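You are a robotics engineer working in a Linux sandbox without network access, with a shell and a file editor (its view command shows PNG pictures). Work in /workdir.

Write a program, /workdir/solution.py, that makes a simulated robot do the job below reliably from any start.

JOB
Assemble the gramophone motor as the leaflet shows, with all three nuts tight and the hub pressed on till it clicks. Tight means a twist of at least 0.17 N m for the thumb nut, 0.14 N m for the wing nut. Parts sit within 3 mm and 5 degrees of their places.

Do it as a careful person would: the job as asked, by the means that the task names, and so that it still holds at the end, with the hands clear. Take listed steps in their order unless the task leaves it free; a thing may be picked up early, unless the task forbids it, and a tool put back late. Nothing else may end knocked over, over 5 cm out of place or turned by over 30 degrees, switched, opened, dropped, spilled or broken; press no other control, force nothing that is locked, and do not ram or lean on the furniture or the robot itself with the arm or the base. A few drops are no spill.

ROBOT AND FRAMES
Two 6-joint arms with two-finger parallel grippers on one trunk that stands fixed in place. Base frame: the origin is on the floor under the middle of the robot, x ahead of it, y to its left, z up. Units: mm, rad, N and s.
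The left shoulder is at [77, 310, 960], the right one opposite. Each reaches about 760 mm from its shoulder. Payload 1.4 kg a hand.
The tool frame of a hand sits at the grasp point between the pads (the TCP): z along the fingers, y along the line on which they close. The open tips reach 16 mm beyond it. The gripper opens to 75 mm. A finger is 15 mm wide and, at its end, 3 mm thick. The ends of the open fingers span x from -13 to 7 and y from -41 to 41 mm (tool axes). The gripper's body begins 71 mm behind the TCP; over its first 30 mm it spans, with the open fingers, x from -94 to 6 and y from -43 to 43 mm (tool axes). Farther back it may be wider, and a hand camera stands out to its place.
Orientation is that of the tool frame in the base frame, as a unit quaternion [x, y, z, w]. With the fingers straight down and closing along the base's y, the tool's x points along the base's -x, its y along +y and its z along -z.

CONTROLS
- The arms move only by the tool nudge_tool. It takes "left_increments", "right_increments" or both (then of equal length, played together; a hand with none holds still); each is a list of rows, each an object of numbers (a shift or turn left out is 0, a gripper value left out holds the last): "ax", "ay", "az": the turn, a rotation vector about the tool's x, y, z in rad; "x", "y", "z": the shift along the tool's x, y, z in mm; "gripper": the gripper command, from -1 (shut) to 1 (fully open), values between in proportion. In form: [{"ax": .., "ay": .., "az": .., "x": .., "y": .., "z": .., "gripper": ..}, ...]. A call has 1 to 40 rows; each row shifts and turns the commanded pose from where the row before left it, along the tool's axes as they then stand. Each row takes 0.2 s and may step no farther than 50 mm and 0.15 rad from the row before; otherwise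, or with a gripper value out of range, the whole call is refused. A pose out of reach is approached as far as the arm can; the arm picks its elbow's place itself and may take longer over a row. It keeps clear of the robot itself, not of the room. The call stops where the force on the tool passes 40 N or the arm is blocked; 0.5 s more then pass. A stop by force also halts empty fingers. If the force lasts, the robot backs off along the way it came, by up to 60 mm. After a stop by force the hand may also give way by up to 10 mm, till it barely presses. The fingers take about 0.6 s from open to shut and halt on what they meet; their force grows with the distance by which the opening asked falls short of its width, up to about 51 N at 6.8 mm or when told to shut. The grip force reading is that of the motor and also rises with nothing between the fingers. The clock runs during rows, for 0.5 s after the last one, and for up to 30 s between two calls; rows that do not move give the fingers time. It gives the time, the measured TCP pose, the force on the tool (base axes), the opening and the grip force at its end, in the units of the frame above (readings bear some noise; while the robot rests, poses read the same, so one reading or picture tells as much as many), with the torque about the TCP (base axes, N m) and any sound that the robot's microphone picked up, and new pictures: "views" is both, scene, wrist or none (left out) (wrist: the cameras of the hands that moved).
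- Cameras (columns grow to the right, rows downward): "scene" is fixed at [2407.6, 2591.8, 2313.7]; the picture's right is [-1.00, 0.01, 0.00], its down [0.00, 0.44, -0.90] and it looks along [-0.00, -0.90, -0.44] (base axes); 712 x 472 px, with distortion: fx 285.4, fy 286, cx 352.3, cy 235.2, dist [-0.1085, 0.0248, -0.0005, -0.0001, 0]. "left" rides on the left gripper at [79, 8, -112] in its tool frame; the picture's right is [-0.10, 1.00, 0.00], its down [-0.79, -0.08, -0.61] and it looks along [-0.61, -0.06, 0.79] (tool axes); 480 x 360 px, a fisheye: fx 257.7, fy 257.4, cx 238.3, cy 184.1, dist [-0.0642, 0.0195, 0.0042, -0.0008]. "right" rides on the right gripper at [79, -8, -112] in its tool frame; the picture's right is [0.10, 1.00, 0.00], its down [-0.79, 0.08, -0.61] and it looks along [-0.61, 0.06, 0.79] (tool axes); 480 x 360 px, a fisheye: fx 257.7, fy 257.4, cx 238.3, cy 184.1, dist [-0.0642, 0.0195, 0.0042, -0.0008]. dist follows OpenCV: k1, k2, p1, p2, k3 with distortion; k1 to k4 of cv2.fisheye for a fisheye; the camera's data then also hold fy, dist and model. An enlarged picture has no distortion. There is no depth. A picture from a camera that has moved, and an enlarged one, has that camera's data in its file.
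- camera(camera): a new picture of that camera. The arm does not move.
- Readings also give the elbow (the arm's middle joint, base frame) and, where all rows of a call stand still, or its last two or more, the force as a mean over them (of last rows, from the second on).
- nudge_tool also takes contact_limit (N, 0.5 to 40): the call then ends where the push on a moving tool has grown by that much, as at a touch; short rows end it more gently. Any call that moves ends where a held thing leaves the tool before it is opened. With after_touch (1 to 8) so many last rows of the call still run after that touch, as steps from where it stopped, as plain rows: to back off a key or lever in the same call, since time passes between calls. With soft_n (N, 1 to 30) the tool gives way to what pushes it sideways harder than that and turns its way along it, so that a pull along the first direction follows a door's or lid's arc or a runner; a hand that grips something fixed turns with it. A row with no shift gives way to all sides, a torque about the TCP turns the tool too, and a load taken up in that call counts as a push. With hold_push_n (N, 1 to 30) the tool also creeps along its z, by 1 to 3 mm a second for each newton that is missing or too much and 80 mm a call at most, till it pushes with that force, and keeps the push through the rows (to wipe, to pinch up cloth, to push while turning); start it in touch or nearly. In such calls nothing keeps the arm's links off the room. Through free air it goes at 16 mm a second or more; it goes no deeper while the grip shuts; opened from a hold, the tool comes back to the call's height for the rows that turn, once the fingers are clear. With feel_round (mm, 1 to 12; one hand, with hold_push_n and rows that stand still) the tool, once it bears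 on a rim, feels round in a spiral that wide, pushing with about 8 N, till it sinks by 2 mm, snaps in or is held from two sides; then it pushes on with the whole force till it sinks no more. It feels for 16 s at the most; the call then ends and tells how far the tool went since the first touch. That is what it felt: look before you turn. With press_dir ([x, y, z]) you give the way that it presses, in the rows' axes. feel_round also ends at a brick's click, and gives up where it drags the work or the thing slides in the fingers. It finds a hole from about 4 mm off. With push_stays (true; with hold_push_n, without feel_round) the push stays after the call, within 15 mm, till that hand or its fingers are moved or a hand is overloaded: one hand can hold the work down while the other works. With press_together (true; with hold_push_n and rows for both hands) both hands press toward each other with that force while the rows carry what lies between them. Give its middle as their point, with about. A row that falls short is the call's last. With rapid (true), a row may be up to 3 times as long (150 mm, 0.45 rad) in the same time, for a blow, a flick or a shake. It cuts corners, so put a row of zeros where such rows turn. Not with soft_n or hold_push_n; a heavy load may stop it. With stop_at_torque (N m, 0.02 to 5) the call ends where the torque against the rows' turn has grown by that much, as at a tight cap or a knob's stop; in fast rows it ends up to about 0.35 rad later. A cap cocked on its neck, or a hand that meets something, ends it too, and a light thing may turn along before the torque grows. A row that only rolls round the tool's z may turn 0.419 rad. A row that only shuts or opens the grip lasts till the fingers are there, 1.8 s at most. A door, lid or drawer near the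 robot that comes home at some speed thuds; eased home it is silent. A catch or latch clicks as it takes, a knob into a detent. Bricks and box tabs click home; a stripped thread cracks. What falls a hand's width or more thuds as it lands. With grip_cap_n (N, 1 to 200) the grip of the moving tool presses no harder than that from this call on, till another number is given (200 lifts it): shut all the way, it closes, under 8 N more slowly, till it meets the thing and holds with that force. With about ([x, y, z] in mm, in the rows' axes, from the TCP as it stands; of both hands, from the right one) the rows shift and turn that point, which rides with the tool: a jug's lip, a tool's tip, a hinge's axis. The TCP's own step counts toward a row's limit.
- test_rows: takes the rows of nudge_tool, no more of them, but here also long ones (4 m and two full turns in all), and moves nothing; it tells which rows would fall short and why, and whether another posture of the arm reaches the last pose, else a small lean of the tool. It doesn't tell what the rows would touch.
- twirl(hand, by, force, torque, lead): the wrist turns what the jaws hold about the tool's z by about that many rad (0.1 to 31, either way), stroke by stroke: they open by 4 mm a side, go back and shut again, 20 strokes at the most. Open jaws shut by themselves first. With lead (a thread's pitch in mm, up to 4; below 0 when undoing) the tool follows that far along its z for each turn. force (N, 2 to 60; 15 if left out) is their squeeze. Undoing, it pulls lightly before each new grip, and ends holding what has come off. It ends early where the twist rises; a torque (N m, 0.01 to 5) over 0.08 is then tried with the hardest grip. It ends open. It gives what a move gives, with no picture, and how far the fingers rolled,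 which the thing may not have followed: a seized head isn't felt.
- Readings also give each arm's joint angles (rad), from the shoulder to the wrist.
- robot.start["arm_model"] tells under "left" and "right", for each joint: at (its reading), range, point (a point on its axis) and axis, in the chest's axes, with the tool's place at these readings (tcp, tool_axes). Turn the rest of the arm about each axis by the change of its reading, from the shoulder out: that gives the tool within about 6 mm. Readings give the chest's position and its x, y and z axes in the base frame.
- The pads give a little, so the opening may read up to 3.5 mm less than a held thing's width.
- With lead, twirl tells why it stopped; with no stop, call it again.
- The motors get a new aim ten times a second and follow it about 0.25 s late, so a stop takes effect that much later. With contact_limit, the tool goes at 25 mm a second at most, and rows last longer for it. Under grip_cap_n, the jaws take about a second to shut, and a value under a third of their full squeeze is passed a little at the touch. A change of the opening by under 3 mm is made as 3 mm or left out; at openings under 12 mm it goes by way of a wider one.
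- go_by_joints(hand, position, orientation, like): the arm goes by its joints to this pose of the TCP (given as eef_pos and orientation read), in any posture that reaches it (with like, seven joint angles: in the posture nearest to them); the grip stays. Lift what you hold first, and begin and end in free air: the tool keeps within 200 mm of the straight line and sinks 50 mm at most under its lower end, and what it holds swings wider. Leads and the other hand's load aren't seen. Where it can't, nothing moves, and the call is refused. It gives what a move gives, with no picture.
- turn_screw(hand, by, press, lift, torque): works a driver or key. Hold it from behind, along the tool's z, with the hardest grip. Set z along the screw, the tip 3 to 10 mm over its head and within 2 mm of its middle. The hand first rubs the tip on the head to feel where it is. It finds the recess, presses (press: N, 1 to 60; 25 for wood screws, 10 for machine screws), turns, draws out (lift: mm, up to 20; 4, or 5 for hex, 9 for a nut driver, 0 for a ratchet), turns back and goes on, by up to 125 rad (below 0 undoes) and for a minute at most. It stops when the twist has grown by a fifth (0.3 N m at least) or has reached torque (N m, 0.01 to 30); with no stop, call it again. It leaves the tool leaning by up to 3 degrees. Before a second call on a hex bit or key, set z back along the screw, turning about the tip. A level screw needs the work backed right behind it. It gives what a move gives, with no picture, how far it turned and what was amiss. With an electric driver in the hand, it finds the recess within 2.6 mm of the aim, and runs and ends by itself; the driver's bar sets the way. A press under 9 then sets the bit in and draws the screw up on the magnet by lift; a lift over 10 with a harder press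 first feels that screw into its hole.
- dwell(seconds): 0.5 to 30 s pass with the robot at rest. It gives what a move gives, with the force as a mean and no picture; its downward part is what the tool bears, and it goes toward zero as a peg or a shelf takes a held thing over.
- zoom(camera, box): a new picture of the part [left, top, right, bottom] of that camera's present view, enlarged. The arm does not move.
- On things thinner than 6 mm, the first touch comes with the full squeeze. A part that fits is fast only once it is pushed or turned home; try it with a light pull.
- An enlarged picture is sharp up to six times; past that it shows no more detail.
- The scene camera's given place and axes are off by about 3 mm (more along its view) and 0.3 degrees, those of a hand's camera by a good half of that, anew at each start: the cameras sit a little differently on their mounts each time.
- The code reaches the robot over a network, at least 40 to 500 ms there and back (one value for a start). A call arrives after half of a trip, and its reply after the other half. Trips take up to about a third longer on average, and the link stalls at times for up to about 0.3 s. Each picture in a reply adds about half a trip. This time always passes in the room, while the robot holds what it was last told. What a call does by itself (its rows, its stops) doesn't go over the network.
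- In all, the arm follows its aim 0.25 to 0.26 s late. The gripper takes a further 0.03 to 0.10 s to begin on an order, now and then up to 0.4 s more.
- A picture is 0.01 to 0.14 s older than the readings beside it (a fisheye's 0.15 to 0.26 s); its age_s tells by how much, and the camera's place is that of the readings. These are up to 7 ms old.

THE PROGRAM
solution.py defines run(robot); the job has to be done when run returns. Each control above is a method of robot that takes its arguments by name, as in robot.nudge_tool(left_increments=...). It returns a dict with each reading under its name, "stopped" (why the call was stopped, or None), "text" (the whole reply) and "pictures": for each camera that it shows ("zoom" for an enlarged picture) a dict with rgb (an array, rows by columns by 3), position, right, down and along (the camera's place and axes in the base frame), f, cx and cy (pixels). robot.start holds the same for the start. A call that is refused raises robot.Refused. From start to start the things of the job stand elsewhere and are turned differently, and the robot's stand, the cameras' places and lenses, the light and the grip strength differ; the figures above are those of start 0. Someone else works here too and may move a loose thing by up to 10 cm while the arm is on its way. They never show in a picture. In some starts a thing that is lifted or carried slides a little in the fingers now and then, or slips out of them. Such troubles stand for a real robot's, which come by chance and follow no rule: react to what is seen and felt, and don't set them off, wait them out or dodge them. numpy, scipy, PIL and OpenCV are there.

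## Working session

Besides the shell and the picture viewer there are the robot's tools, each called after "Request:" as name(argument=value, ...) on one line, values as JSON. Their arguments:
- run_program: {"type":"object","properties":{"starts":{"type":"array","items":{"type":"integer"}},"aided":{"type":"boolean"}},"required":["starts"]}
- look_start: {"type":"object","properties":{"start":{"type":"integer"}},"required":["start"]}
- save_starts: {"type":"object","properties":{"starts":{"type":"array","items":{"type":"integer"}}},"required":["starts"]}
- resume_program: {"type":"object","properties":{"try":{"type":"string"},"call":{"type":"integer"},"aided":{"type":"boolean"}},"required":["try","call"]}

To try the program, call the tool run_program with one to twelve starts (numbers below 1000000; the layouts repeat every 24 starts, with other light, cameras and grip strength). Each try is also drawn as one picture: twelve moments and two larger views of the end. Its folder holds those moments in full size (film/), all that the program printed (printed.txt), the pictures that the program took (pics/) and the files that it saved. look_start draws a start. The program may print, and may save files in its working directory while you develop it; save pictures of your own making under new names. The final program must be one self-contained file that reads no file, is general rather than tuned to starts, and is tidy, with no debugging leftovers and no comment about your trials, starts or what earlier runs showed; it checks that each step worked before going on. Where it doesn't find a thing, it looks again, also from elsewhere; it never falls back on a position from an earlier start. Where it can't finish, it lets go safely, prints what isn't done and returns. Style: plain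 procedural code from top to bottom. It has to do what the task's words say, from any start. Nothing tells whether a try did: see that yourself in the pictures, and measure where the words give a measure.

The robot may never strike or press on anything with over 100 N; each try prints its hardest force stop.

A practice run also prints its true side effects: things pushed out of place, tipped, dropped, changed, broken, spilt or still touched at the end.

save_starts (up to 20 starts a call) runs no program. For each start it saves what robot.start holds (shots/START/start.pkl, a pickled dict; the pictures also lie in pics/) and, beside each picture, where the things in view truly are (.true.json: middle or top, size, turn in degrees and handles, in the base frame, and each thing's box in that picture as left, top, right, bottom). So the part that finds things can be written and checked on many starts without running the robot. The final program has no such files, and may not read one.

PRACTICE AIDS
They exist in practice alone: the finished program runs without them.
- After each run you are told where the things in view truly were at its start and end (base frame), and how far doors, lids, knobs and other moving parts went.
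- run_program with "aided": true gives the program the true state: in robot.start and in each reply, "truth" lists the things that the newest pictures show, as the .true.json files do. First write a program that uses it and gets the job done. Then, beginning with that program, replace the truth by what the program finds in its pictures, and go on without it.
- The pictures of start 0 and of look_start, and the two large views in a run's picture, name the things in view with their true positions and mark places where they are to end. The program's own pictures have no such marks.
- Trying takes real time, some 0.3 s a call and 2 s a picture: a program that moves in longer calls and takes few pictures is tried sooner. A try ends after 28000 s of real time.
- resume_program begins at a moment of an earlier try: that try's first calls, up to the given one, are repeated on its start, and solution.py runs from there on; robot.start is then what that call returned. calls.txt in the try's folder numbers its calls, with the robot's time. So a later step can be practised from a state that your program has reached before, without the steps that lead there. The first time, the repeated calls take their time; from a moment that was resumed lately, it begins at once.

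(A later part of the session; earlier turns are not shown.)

View /workdir/tmp/sheet0.png

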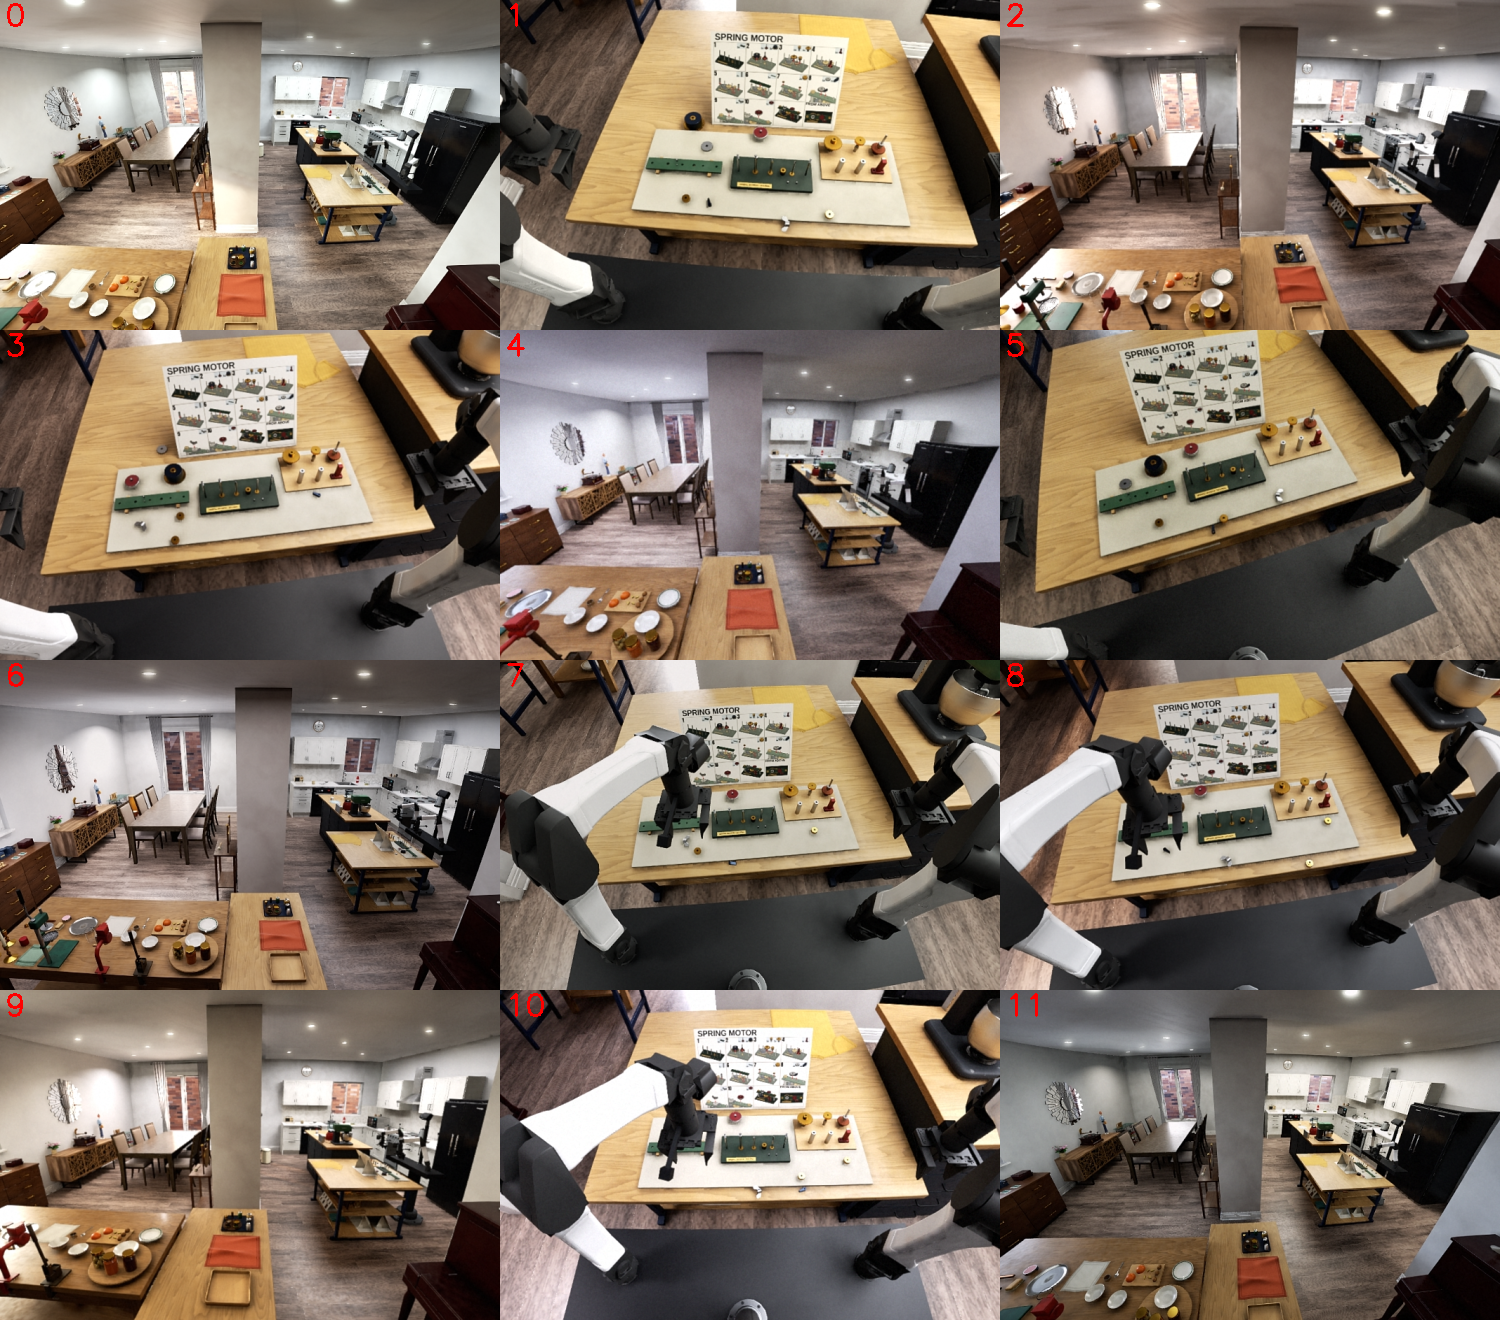

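```bash
cd /workdir; cat > tmp/lay.py <<'E'
import json,glob
for s in range(40):
    t=json.load(open(f'shots/{s}/pics/000_left.true.json'))['things']
    out=[]
    for th in t:
        if th['name'] in('second wheel','governor','pillar','bridge rest','turntable spindle','speed brake'): continue
        out.append(f"{th['name'][:5]}{th['name'][-2:]}{[int(x) for x in th['centre']]}y{int(th['yaw'])}t{th['tilt']}".replace(' ',''))
    if s<26: print(s,' '.join(out))
E
python3 tmp/lay.py
```

```text
0 sprinel[570,165,768]y-90t0 motorge[475,233,771]y-90t0 pawlwl[348,209,757]y122t0 ratchel[692,223,744]y-110t0 thumbut[395,201,759]y89t0 thumbut[331,-186,759]y10t0 wingut[340,34,760]y-109t90 turntub[622,67,768]y104t0 pegbrd[530,-295,767]y-90t0
1 sprinel[664,239,756]y113t0 motorge[475,233,771]y-90t0 pawlwl[361,141,757]y121t0 ratchel[558,176,756]y27t0 thumbut[344,-198,759]y-60t0 thumbut[367,208,759]y-106t0 wingut[314,-77,750]y-179t90 turntub[615,6,768]y-164t0 pegbrd[530,-295,767]y-90t0
2 sprinel[623,223,768]y45t0 motorge[475,183,771]y-90t0 pawlwl[341,-14,757]y74t0 ratchel[593,44,756]y-95t0 thumbut[411,-416,759]y-180t0 thumbut[411,-297,759]y-51t0 wingut[391,87,760]y-32t90 turntub[594,-62,768]y-126t0 motored[465,-85,804]y-90t0 repaird[475,-85,746]y-90t0
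3 sprinel[570,165,768]y-90t0 motorge[475,233,771]y-90t0 pawlwl[438,-280,757]y161t0 ratchel[700,216,744]y127t0 thumbut[413,145,759]y-148t0 thumbut[337,160,759]y165t0 wingut[396,262,760]y-128t90 turntub[555,301,768]y-33t0 pegbrd[530,-295,767]y-90t0
4 sprinel[651,140,763]y-109t12 motorge[475,133,771]y-90t0 pawlwl[341,-98,757]y-80t0 ratchel[542,34,756]y171t0 thumbut[422,-470,759]y100t0 thumbut[398,-413,759]y-27t0 wingut[390,159,760]y77t90 turntub[587,-78,768]y28t0 motored[465,-135,804]y-90t0
5 sprinel[570,115,768]y-90t0 motorge[475,183,771]y-90t0 pawlwl[311,-9,745]y88t0 ratchel[537,218,756]y5t0 thumbut[372,134,759]y75t0 thumbut[328,-47,759]y124t0 wingut[352,-225,760]y-26t90 turntub[594,-11,768]y95t0 pegbrd[530,-345,767]y-90t0
6 sprinel[574,250,768]y-11t0 motorge[475,283,771]y-90t0 pawlwl[311,13,743]y-77t90 ratchel[689,275,744]y91t0 thumbut[367,-255,759]y0t0 thumbut[313,177,750]y157t33 wingut[371,99,760]y-80t90 turntub[581,164,768]y-78t0 motored[465,15,804]y-90t0 repaird[475,15,746]y-90t0
7 sprinel[599,173,768]y8t0 motorge[475,233,771]y-90t0 pawlwl[316,19,745]y81t90 ratchel[699,238,744]y111t0 thumbut[364,135,759]y-159t0 thumbut[409,-283,759]y-120t0 wingut[406,175,760]y-2t90 turntub[590,2,768]y57t0 motored[465,-35,804]y-90t0
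8 sprinel[570,165,768]y-90t0 motorge[475,233,771]y-90t0 pawlwl[404,189,757]y-29t0 ratchel[555,300,756]y-121t0 thumbut[430,-353,759]y-115t0 thumbut[296,-253,747]y25t180 wingut[339,1,760]y-144t90 turntub[620,66,768]y-178t0 motored[465,-35,804]y-90t0
9 sprinel[570,165,768]y-90t0 motorge[475,233,771]y-90t0 pawlwl[370,135,757]y3t0 ratchel[745,270,744]y108t0 thumbut[395,-352,759]y158t0 thumbut[314,136,750]y12t32 wingut[354,-177,760]y-125t90 turntub[613,49,768]y-24t0 motored[465,-35,804]y-90t0
10 sprinel[601,170,768]y150t0 motorge[475,233,771]y-90t0 pawlwl[311,-188,745]y-146t0 ratchel[583,294,756]y17t0 thumbut[355,-186,759]y-142t0 thumbut[412,-356,759]y-109t0 wingut[309,-39,749]y-161t90 turntub[604,36,768]y-109t0 motored[465,-35,804]y-90t0
11 sprinel[668,274,756]y92t0 motorge[475,283,771]y-90t0 pawlwl[368,199,757]y100t0 ratchel[549,207,756]y25t0 thumbut[375,57,759]y-71t0 thumbut[326,10,759]y-167t0 wingut[361,279,760]y102t90 turntub[640,350,756]y-4t0 motored[465,15,804]y-90t0
12 sprinel[651,207,763]y138t12 motorge[475,183,771]y-90t0 pawlwl[333,-203,757]y134t0 ratchel[548,140,756]y-134t0 thumbut[399,-323,759]y-12t0 thumbut[388,-277,759]y-153t0 wingut[315,105,750]y3t89 turntub[621,5,768]y-75t0 pegbrd[530,-345,767]y-90t0
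13 sprinel[572,185,768]y44t0 motorge[475,233,771]y-90t0 pawlwl[378,-245,757]y-55t0 ratchel[601,26,756]y115t0 thumbut[412,253,759]y-28t0 thumbut[431,-284,759]y-73t0 wingut[353,182,760]y145t90 turntub[645,306,756]y-58t0 pegbrd[530,-295,767]y-90t0
14 sprinel[570,215,768]y-90t0 motorge[475,283,771]y-90t0 pawlwl[407,170,757]y56t0 ratchel[682,262,744]y86t0 thumbut[350,-122,759]y-19t0 thumbut[414,220,759]y35t0 wingut[345,18,760]y-109t90 turntub[588,30,768]y-84t0 pegbrd[530,-245,767]y-90t0
15 sprinel[668,251,756]y-97t0 motorge[475,233,771]y-90t0 pawlwl[375,-289,757]y180t0 ratchel[552,182,756]y90t0 thumbut[336,-157,759]y122t0 thumbut[427,-237,759]y9t0 wingut[331,-85,760]y65t90 turntub[604,-1,768]y-159t0 motored[465,-35,804]y-90t0
16 sprinel[596,240,768]y-122t0 motorge[475,333,771]y-90t0 pawlwl[397,393,757]y65t0 ratchel[619,396,756]y178t0 thumbut[334,-94,759]y97t0 thumbut[339,-198,759]y9t0 wingut[532,445,760]y-100t90 turntub[589,134,768]y-173t0 motored[465,65,804]y-90t0
17 sprinel[585,179,768]y77t0 motorge[475,233,771]y-90t0 pawlwl[311,-191,745]y150t0 ratchel[638,296,751]y2t23 thumbut[313,-70,749]y165t28 thumbut[315,-113,751]y21t51 wingut[332,-27,760]y-164t90 turntub[575,65,768]y-90t0 motored[465,-35,804]y-90t0
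18 sprinel[570,251,768]y135t0 motorge[475,333,771]y-90t0 pawlwl[341,-26,757]y169t0 ratchel[623,359,756]y-59t0 thumbut[384,243,759]y156t0 thumbut[364,-216,759]y149t0 wingut[352,143,760]y-11t90 turntub[616,149,768]y69t0 motored[465,65,804]y-90t0 repaird[475,65,746]y-90t0
19 sprinel[586,156,768]y-80t0 motorge[475,233,771]y-90t0 pawlwl[413,137,757]y-8t0 ratchel[598,298,756]y-13t0 thumbut[314,-82,750]y16t30 thumbut[334,-274,759]y6t0 wingut[403,188,760]y157t90 turntub[583,7,768]y178t0 motored[465,-35,804]y-90t0
20 sprinel[570,115,768]y-90t0 motorge[475,183,771]y-90t0 pawlwl[416,-367,757]y-180t0 ratchel[717,190,744]y-26t0 thumbut[326,-57,759]y-62t0 thumbut[390,87,759]y-85t0 wingut[318,-295,750]y136t74 turntub[572,-25,768]y-169t0 pegbrd[530,-345,767]y-90t0
21 sprinel[577,148,768]y17t0 motorge[475,233,771]y-90t0 pawlwl[310,-72,745]y-99t0 ratchel[576,282,756]y28t0 thumbut[412,-250,759]y44t0 thumbut[358,-280,759]y156t0 wingut[291,-177,747]y82t122 turntub[620,32,768]y-77t0 motored[465,-35,804]y-90t0
22 sprinel[582,112,768]y129t0 motorge[475,233,771]y-90t0 pawlwl[314,-244,743]y-71t90 ratchel[637,235,751]y-139t24 thumbut[312,-23,747]y-179t0 thumbut[410,-259,759]y-45t0 wingut[314,87,750]y-151t99 turntub[609,-11,768]y138t0 motored[465,-35,804]y-90t0
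23 sprinel[582,178,768]y2t0 motorge[475,233,771]y-90t0 pawlwl[311,0,745]y76t0 ratchel[565,255,756]y-90t0 thumbut[381,-217,759]y80t0 thumbut[376,128,759]y-50t0 wingut[344,-171,760]y175t90 turntub[580,34,768]y-15t0 motored[465,-35,804]y-90t0 repaird[475,-35,746]y-90t0
24 sprinel[570,165,768]y-90t0 motorge[475,233,771]y-90t0 pawlwl[348,209,757]y122t0 ratchel[692,223,744]y-110t0 thumbut[395,201,759]y89t0 thumbut[331,-186,759]y10t0 wingut[340,34,760]y-109t90 turntub[622,67,768]y104t0 pegbrd[530,-295,767]y-90t0
25 sprinel[664,239,756]y113t0 motorge[475,233,771]y-90t0 pawlwl[361,141,757]y121t0 ratchel[558,176,756]y27t0 thumbut[344,-198,759]y-60t0 thumbut[367,208,759]y-106t0 wingut[314,-77,750]y-179t90 turntub[615,6,768]y-164t0 pegbrd[530,-295,767]y-90t0
```

```bash
cd /workdir; cat > solution.py <<'E'
import numpy as np
def run(robot):
    r=robot.zoom(camera='scene',box=[295,40,505,190])
    print(r['text'])
    for b in ([298,58,400,104],[398,58,500,106],[298,100,400,146],[396,100,498,148],[298,138,400,184],[394,138,496,186],[320,205,460,285],[445,180,575,275],[200,150,330,260]):
        r=robot.zoom(camera='scene',box=b)
    print({k:(v if k!='rgb' else v.shape) for k,v in r['pictures']['zoom'].items()})
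    print(dir(robot))
E
```

```text
(no output)
```

Request:
run_program(starts=[1])

```text
start 1: the program ran to its end; ended at 5 s after 10 calls; force stops 0; side effects: none; picture: runs/004_start1/film.png
truly, at the start (base frame, mm): spring barrel middle [664.0, 239.0, 756.0], turned 113.0 degrees; second wheel middle [570.0, -220.0, 788.0], turned -90.0 degrees; turntable spindle middle [570.0, -370.0, 805.0], turned -90.0 degrees; governor middle [570.0, -300.0, 789.0], turned -90.0 degrees; speed brake middle [497.0, -360.0, 790.0], turned -90.0 degrees; pillar middle [490.0, -235.0, 791.0], turned -90.0 degrees; pillar middle [490.0, -295.0, 791.0], turned -90.0 degrees; motor bridge middle [475.0, 233.0, 771.0], turned -90.0 degrees; pawl middle [361.0, 141.0, 757.0], turned 121.0 degrees; ratchet wheel middle [558.0, 176.0, 756.0], turned 27.0 degrees; thumb nut middle [344.0, -198.0, 759.0], turned -60.0 degrees; thumb nut middle [367.0, 208.0, 759.0], turned -106.0 degrees; wing nut middle [314.0, -77.0, 750.0], turned -179.0 degrees; turntable hub middle [615.0, 6.0, 768.0], turned -164.0 degrees; bridge rest middle [475.0, 233.0, 757.0], turned -90.0 degrees; peg board middle [530.0, -295.0, 767.0], turned -90.0 degrees
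truly, at the end (base frame, mm): spring barrel middle [664.0, 239.0, 756.0], turned 113.0 degrees; second wheel middle [570.0, -220.0, 788.0], turned -90.0 degrees; turntable spindle middle [570.0, -370.0, 805.0], turned -90.0 degrees; governor middle [570.0, -300.0, 789.0], turned -90.0 degrees; speed brake middle [497.0, -360.0, 790.0], turned -90.0 degrees; pillar middle [490.0, -235.0, 791.0], turned -90.0 degrees; pillar middle [490.0, -295.0, 791.0], turned -90.0 degrees; motor bridge middle [475.0, 233.0, 771.0], turned -90.0 degrees; pawl middle [361.0, 141.0, 757.0], turned 121.0 degrees; ratchet wheel middle [558.0, 176.0, 756.0], turned 27.0 degrees; thumb nut middle [344.0, -198.0, 759.0], turned -60.0 degrees; thumb nut middle [367.0, 208.0, 759.0], turned -106.0 degrees; wing nut middle [314.0, -77.0, 750.0], turned -179.0 degrees; turntable hub middle [615.0, 6.0, 768.0], turned -164.0 degrees; bridge rest middle [475.0, 233.0, 757.0], turned -90.0 degrees; peg board middle [530.0, -295.0, 767.0], turned -90.0 degrees
3.01 times; it has an f, cx and cy of its own
{'position': array([  23.6,    5. , 1492.9]), 'right': array([ 0.0714, -0.9975,  0.    ]), 'down': array([-0.8381, -0.06  , -0.5423]), 'along': array([ 0.5409,  0.0387, -0.8402]), 'f': 1700.4, 'cx': 732.7, 'cy': 367.6, 'age_s': 0.117, 'rgb': (475, 712, 3)}
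['Refused', '__class__', '__copy__', '__deepcopy__', '__delattr__', '__dict__', '__dir__', '__doc__', '__eq__', '__firstlineno__', '__format__', '__ge__', '__getattr__', '__getattribute__', '__getstate__', '__gt__', '__hash__', '__init__', '__init_subclass__', '__le__', '__lt__', '__module__', '__ne__', '__new__', '__reduce__', '__reduce_ex__', '__repr__', '__setattr__', '__sizeof__', '__static_attributes__', '__str__', '__subclasshook__', '__weakref__', '_answer', '_n', 'start']
```

```bash
cd /workdir; ls runs/004_start1 runs/004_start1/pics; cat runs/004_start1/calls.txt; cat > tmp/mont.py <<'E'
import sys,cv2,numpy as np
# usage: mont.py out cols width files...
out=sys.argv[1]; cols=int(sys.argv[2]); w=int(sys.argv[3]); fs=sys.argv[4:]
ims=[]
for f in fs:
    im=cv2.imread(f); h=int(im.shape[0]*w/im.shape[1]); im=cv2.resize(im,(w,h),interpolation=cv2.INTER_AREA if w<im.shape[1] else cv2.INTER_CUBIC)
    cv2.putText(im,f.split('/')[-1][:-4],(3,14),0,0.45,(0,0,255),1); ims.append(im)
H=max(i.shape[0] for i in ims)
ims=[np.vstack([i,np.zeros((H-i.shape[0],w,3),np.uint8)]) for i in ims]
while len(ims)%cols: ims.append(np.zeros_like(ims[0]))
cv2.imwrite(out,np.vstack([np.hstack(ims[i:i+cols]) for i in range(0,len(ims),cols)]))
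E
python3 tmp/mont.py tmp/a.png 2 900 runs/004_start1/pics/00[2-7]*zoom*.png; python3 tmp/mont.py tmp/b.png 2 712 runs/004_start1/pics/00[189]*zoom*.png runs/004_start1/pics/010*zoom*.png
```

```text
runs/004_start1:
calls.txt
film
film.png
pics
printed.txt
solution.py

runs/004_start1/pics:
000_left.json
000_left.png
000_right.json
000_right.png
000_scene.json
000_scene.png
001_zoom.json
001_zoom.png
002_zoom.json
002_zoom.png
003_zoom.json
003_zoom.png
004_zoom.json
004_zoom.png
005_zoom.json
005_zoom.png
006_zoom.json
006_zoom.png
007_zoom.json
007_zoom.png
008_zoom.json
008_zoom.png
009_zoom.json
009_zoom.png
010_zoom.json
010_zoom.png
1 0.2 s zoom
2 0.7 s zoom
3 1.1 s zoom
4 1.7 s zoom
5 2.2 s zoom
6 2.7 s zoom
7 3.1 s zoom
8 3.7 s zoom
9 4.2 s zoom
10 4.6 s zoom
```

View /workdir/tmp/a.png

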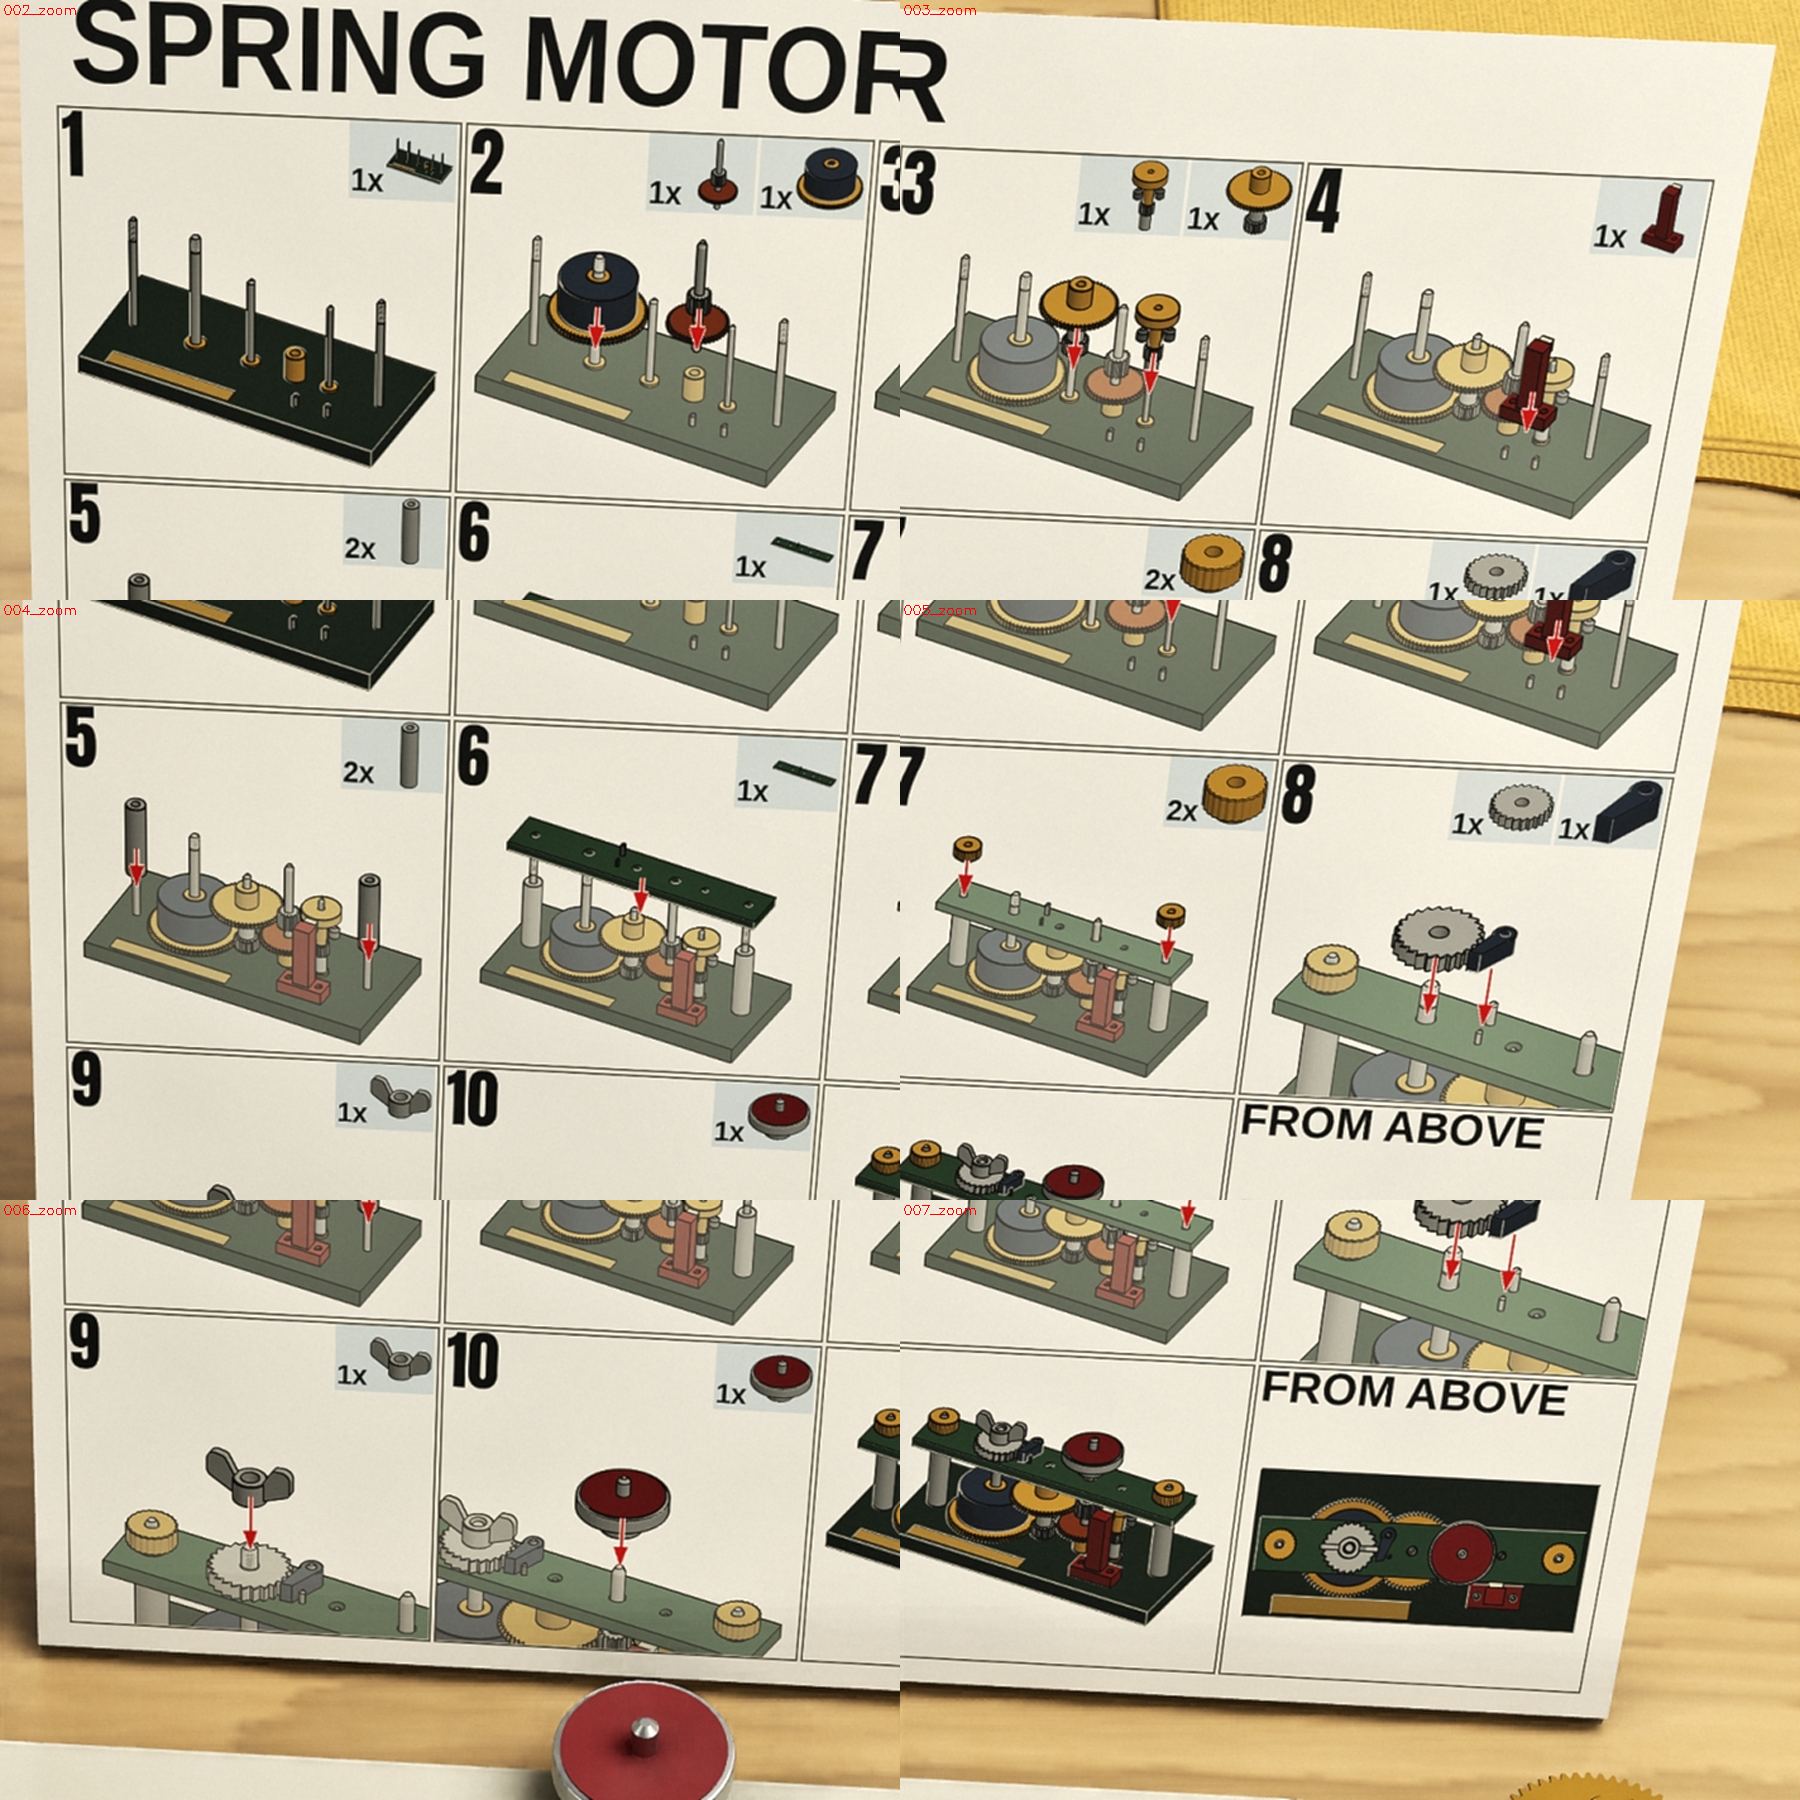

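View /workdir/tmp/b.png

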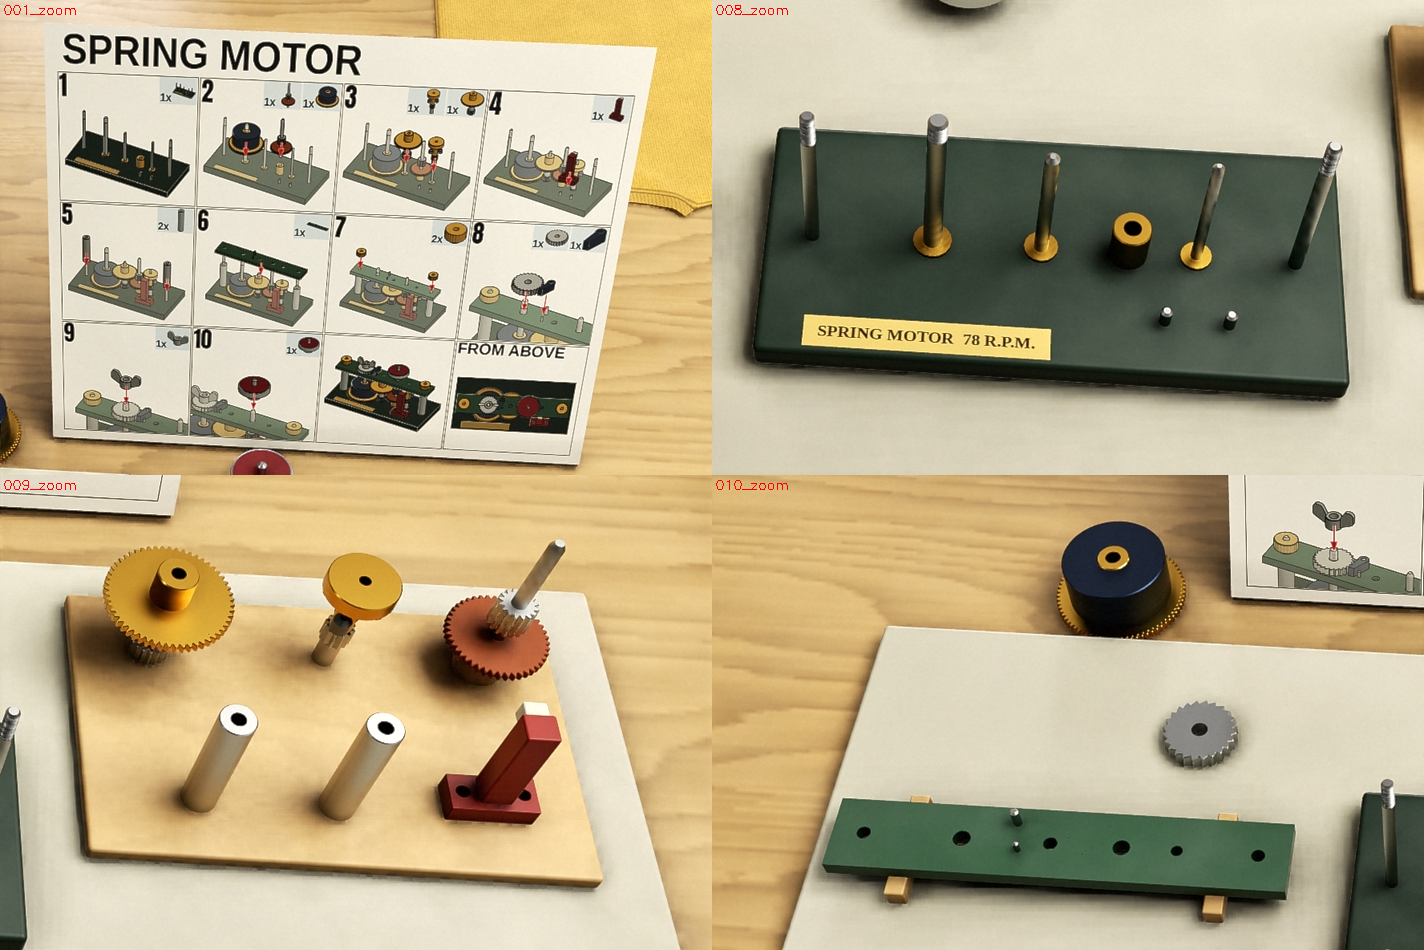

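```bash
cd /workdir; python3 - <<'E'
import json,glob,pickle
seen={}
for s in range(40):
    for c in ('left','right','scene'):
        for th in json.load(open(f'shots/{s}/pics/000_{c}.true.json'))['things']:
            if th['name'] not in seen or (th['name'] in('motor bed','repair pad','repair mat') and s==2): seen[th['name']]=(s,th)
for k,v in seen.items(): print(v)
for s in range(0,40,3):
    d=pickle.load(open(f'shots/{s}/start.pkl','rb'))
    print(s,d['left_eef_pos'],d['right_eef_pos'],d['left_orientation'],d['right_orientation'],d['chest axes'][0])
E
python3 tmp/mont.py tmp/a.png 3 640 shots/2/pics/000_left.png shots/2/pics/000_right.png shots/4/pics/000_left.png shots/7/pics/000_left.png shots/16/pics/000_left.png shots/22/pics/000_left.png
```

```text
(0, {'name': 'spring barrel', 'centre': [570.0, 165.0, 768.0], 'size': [70.0, 70.0, 32.0], 'yaw': -90.0, 'tilt': 0, 'foot_top_z': [752.0, 784.0]})
(0, {'name': 'second wheel', 'centre': [570.0, -220.0, 788.0], 'size': [54.0, 54.0, 56.0], 'yaw': -90.0, 'tilt': 0, 'foot_top_z': [760.0, 816.0], 'box': [22, 221, 39, 242]})
(0, {'name': 'turntable spindle', 'centre': [570.0, -370.0, 805.0], 'size': [42.0, 42.0, 90.0], 'yaw': -90.0, 'tilt': 0, 'foot_top_z': [760.0, 850.0], 'box': [-3, 221, 16, 246]})
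(0, {'name': 'governor', 'centre': [570.0, -300.0, 789.0], 'size': [32.0, 32.0, 58.0], 'yaw': -90.0, 'tilt': 0, 'foot_top_z': [760.0, 818.0], 'box': [9, 221, 25, 241]})
(0, {'name': 'speed brake', 'centre': [497.0, -360.0, 790.0], 'size': [38.0, 23.0, 61.0], 'yaw': -90.0, 'tilt': 0, 'foot_top_z': [760.0, 821.0], 'box': [-9, 202, 7, 223]})
(0, {'name': 'pillar', 'centre': [490.0, -235.0, 791.0], 'size': [16.0, 16.0, 62.0], 'yaw': -90.0, 'tilt': 0, 'foot_top_z': [760.0, 822.0], 'box': [7, 202, 23, 222]})
(0, {'name': 'motor bridge', 'centre': [475.0, 233.0, 771.0], 'size': [232.0, 40.0, 19.0], 'yaw': -90.0, 'tilt': 0, 'foot_top_z': [762.0, 781.0], 'box': [96, 184, 206, 211]})
(0, {'name': 'pawl', 'centre': [348.0, 209.0, 757.0], 'size': [12.0, 26.0, 10.0], 'yaw': 122.0, 'tilt': 0, 'foot_top_z': [752.0, 762.0], 'box': [110, 130, 123, 147]})
(0, {'name': 'ratchet wheel', 'centre': [692.0, 223.0, 744.0], 'size': [37.0, 37.0, 8.0], 'yaw': -110.0, 'tilt': 0, 'foot_top_z': [740.0, 748.0]})
(0, {'name': 'thumb nut', 'centre': [395.0, 201.0, 759.0], 'size': [24.0, 24.0, 14.0], 'yaw': 89.0, 'tilt': 0, 'foot_top_z': [752.0, 766.0], 'box': [113, 155, 127, 169]})
(0, {'name': 'wing nut', 'centre': [340.0, 34.0, 760.0], 'size': [42.0, 16.0, 22.0], 'yaw': -109.0, 'tilt': 90, 'foot_top_z': [752.0, 768.0], 'box': [43, 140, 60, 155]})
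(0, {'name': 'turntable hub', 'centre': [622.0, 67.0, 768.0], 'size': [48.0, 48.0, 32.0], 'yaw': 104.0, 'tilt': 0, 'foot_top_z': [752.0, 784.0]})
(0, {'name': 'bridge rest', 'centre': [475.0, 233.0, 757.0], 'size': [170.0, 60.0, 10.0], 'yaw': -90.0, 'tilt': 0, 'foot_top_z': [752.0, 762.0], 'box': [107, 179, 192, 211]})
(0, {'name': 'peg board', 'centre': [530.0, -295.0, 767.0], 'size': [220.0, 140.0, 30.0], 'yaw': -90.0, 'tilt': 0, 'foot_top_z': [752.0, 782.0], 'box': [-7, 193, 47, 234]})
(2, {'name': 'motor bed', 'centre': [465.0, -85.0, 804.0], 'size': [240.0, 110.0, 105.0], 'yaw': -90.0, 'tilt': 0, 'foot_top_z': [752.0, 857.0], 'box': [551, 247, 572, 264]})
(2, {'name': 'repair board', 'centre': [475.0, -85.0, 746.0], 'size': [800.0, 300.0, 12.0], 'yaw': -90.0, 'tilt': 0, 'foot_top_z': [740.0, 752.0], 'box': [13, 105, 408, 248]})
0 [270.6, 448.0, 1009.4] [249.8, -476.0, 972.3] [0.0, 1.0, 0.007, -0.001] [0.001, 1.0, -0.007, -0.001] [1.0, -0.0004, 0.0]
3 [261.6, 464.6, 997.0] [263.2, -462.8, 972.0] [-0.001, 1.0, 0.006, -0.001] [0.002, 1.0, -0.006, 0.001] [1.0, -0.0004, 0.0]
6 [312.7, 114.8, 973.9] [269.6, -454.9, 972.4] [0.002, 1.0, -0.002, -0.001] [-0.001, 1.0, -0.004, 0.0] [1.0, -0.0004, 0.0]
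9 [317.6, 100.0, 973.9] [242.6, -488.3, 973.3] [0.002, 1.0, -0.003, -0.001] [0.0, 1.0, -0.005, -0.001] [1.0, -0.0004, 0.0]
12 [277.2, 439.6, 971.3] [242.7, -483.5, 974.2] [0.0, 1.0, 0.008, 0.001] [-0.001, 1.0, -0.006, -0.001] [1.0, -0.0004, 0.0]
15 [250.8, 105.8, 1019.6] [245.9, -480.3, 972.2] [0.002, 1.0, -0.002, -0.003] [0.0, 1.0, -0.006, -0.001] [1.0, -0.0004, 0.0]
18 [290.6, 165.7, 1001.5] [281.2, -432.9, 1003.8] [-0.001, 1.0, 0.002, 0.0] [0.001, 1.0, -0.005, 0.001] [1.0, 0.0, 0.0]
21 [314.8, 114.7, 994.7] [238.6, -489.6, 972.4] [-0.001, 1.0, 0.002, 0.0] [0.0, 1.0, -0.004, -0.003] [1.0, -0.0004, 0.0]
24 [271.0, 449.6, 972.3] [250.7, -477.6, 1026.4] [0.0, 1.0, 0.005, -0.003] [0.001, 1.0, -0.008, -0.001] [1.0, -0.0004, 0.0]
27 [262.2, 465.3, 972.5] [263.0, -462.8, 972.0] [-0.001, 1.0, 0.006, -0.001] [0.002, 1.0, -0.006, 0.001] [1.0, -0.0004, 0.0]
30 [343.0, 196.7, 973.4] [268.2, -451.9, 1004.7] [0.0, 1.0, 0.002, 0.0] [-0.001, 1.0, -0.006, 0.002] [1.0, -0.0004, 0.0]
33 [265.3, 62.9, 974.0] [242.2, -485.9, 999.7] [0.001, 1.0, -0.003, -0.001] [0.0, 1.0, -0.006, 0.001] [1.0, -0.0004, 0.0]
36 [315.2, 113.6, 973.4] [244.6, -487.8, 974.3] [-0.001, 1.0, 0.002, 0.001] [-0.001, 1.0, -0.006, -0.001] [1.0, -0.0004, 0.0]
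39 [263.3, 69.7, 1022.0] [246.1, -481.3, 972.5] [0.002, 1.0, -0.003, -0.002] [0.0, 1.0, -0.006, -0.001] [1.0, -0.0004, 0.0]
```

View /workdir/tmp/a.png

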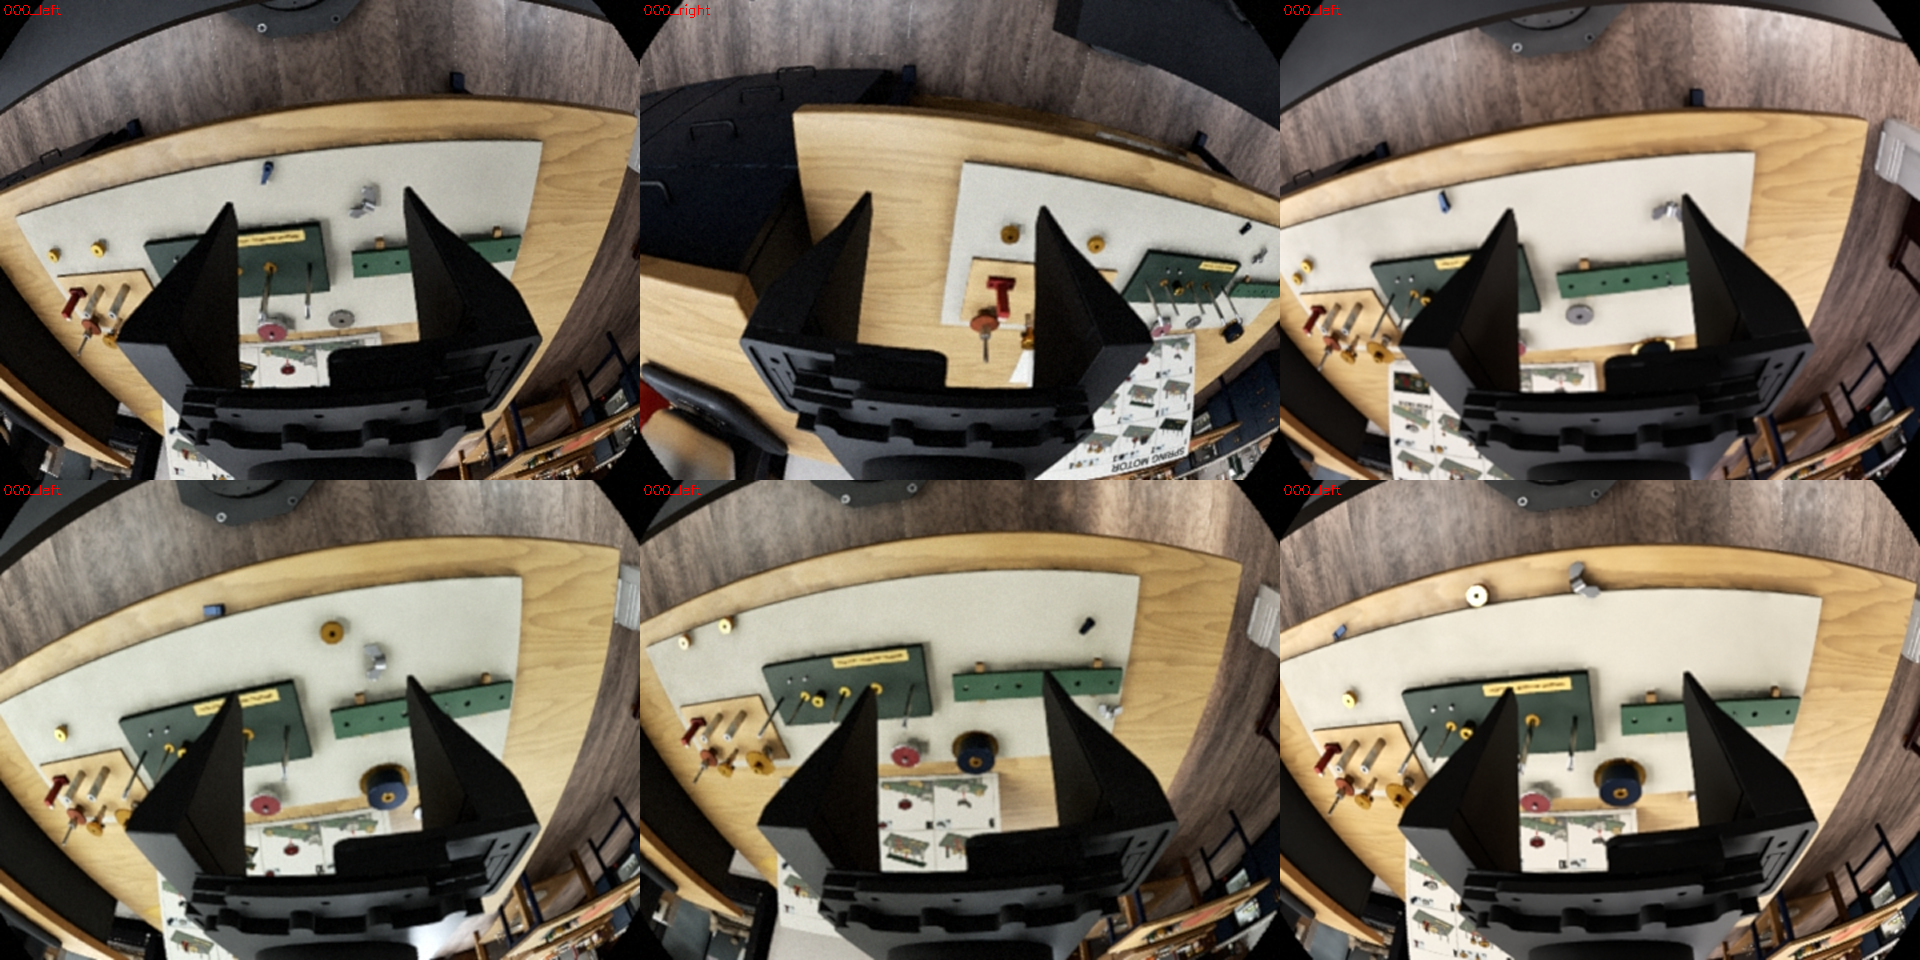

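```bash
cd /workdir; cat > solution.py <<'E'
import numpy as np
from scipy.spatial.transform import Rotation as Rot
def show(tag,r,h='left'):
    print(tag,r['clock'],r[h+'_eef_pos'],np.round(np.degrees((Rot.from_quat(r[h+'_orientation'])*Rot.from_quat([0,1,0,0]).inv()).as_rotvec()),2),r[h+'_ft_force'],r[h+'_joint angles'],r['stopped'])
def run(robot):
    r=robot.start; show('start',r)
    r=robot.nudge_tool(left_increments=[{}]); show('zero',r); print(r['text']); print({k:v for k,v in r.items() if k not in('text','pictures')})
    r=robot.nudge_tool(left_increments=[{}]); show('zero',r)
    r=robot.nudge_tool(left_increments=[{'x':-20,'y':-30,'z':5}]*9); show('move',r)
    r=robot.dwell(seconds=1); show('dwell',r)
    r=robot.dwell(seconds=2); show('dwell',r)
    for i in range(3):
        r=robot.nudge_tool(left_increments=[{}]); show('zero',r)
    for ax in 'xyz':
        for d in [1]*8+[-1]*12+[1]*4:
            r=robot.nudge_tool(left_increments=[{ax:d}]); show(f'{ax}{d}',r)
    for d in (10,-10,-10,10):
        r=robot.nudge_tool(left_increments=[{'x':d}]); show(f'x{d}',r)
    r=robot.test_rows(left_increments=[{'x':-300}]); print(r['text'])
    r=robot.zoom(camera='left',box=[0,0,480,360]); print(r['text'],{k:(v if k!='rgb' else v.shape) for k,v in r['pictures']['zoom'].items()})
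    r=robot.zoom(camera='left',box=[120,60,360,240]); print(r['text'],{k:(v if k!='rgb' else v.shape) for k,v in r['pictures']['zoom'].items()})
    r=robot.zoom(camera='left',box=[200,60,280,120]); print(r['text'],{k:(v if k!='rgb' else v.shape) for k,v in r['pictures']['zoom'].items()})
    r=robot.zoom(camera='left',box=[0,100,100,300]); print(r['text'],{k:(v if k!='rgb' else v.shape) for k,v in r['pictures']['zoom'].items()})
    r=robot.camera(camera='left'); print(r['text'],{k:(v if k!='rgb' else v.shape) for k,v in r['pictures']['left'].items()})
    print(r.keys())
E
```

```text
(no output)
```

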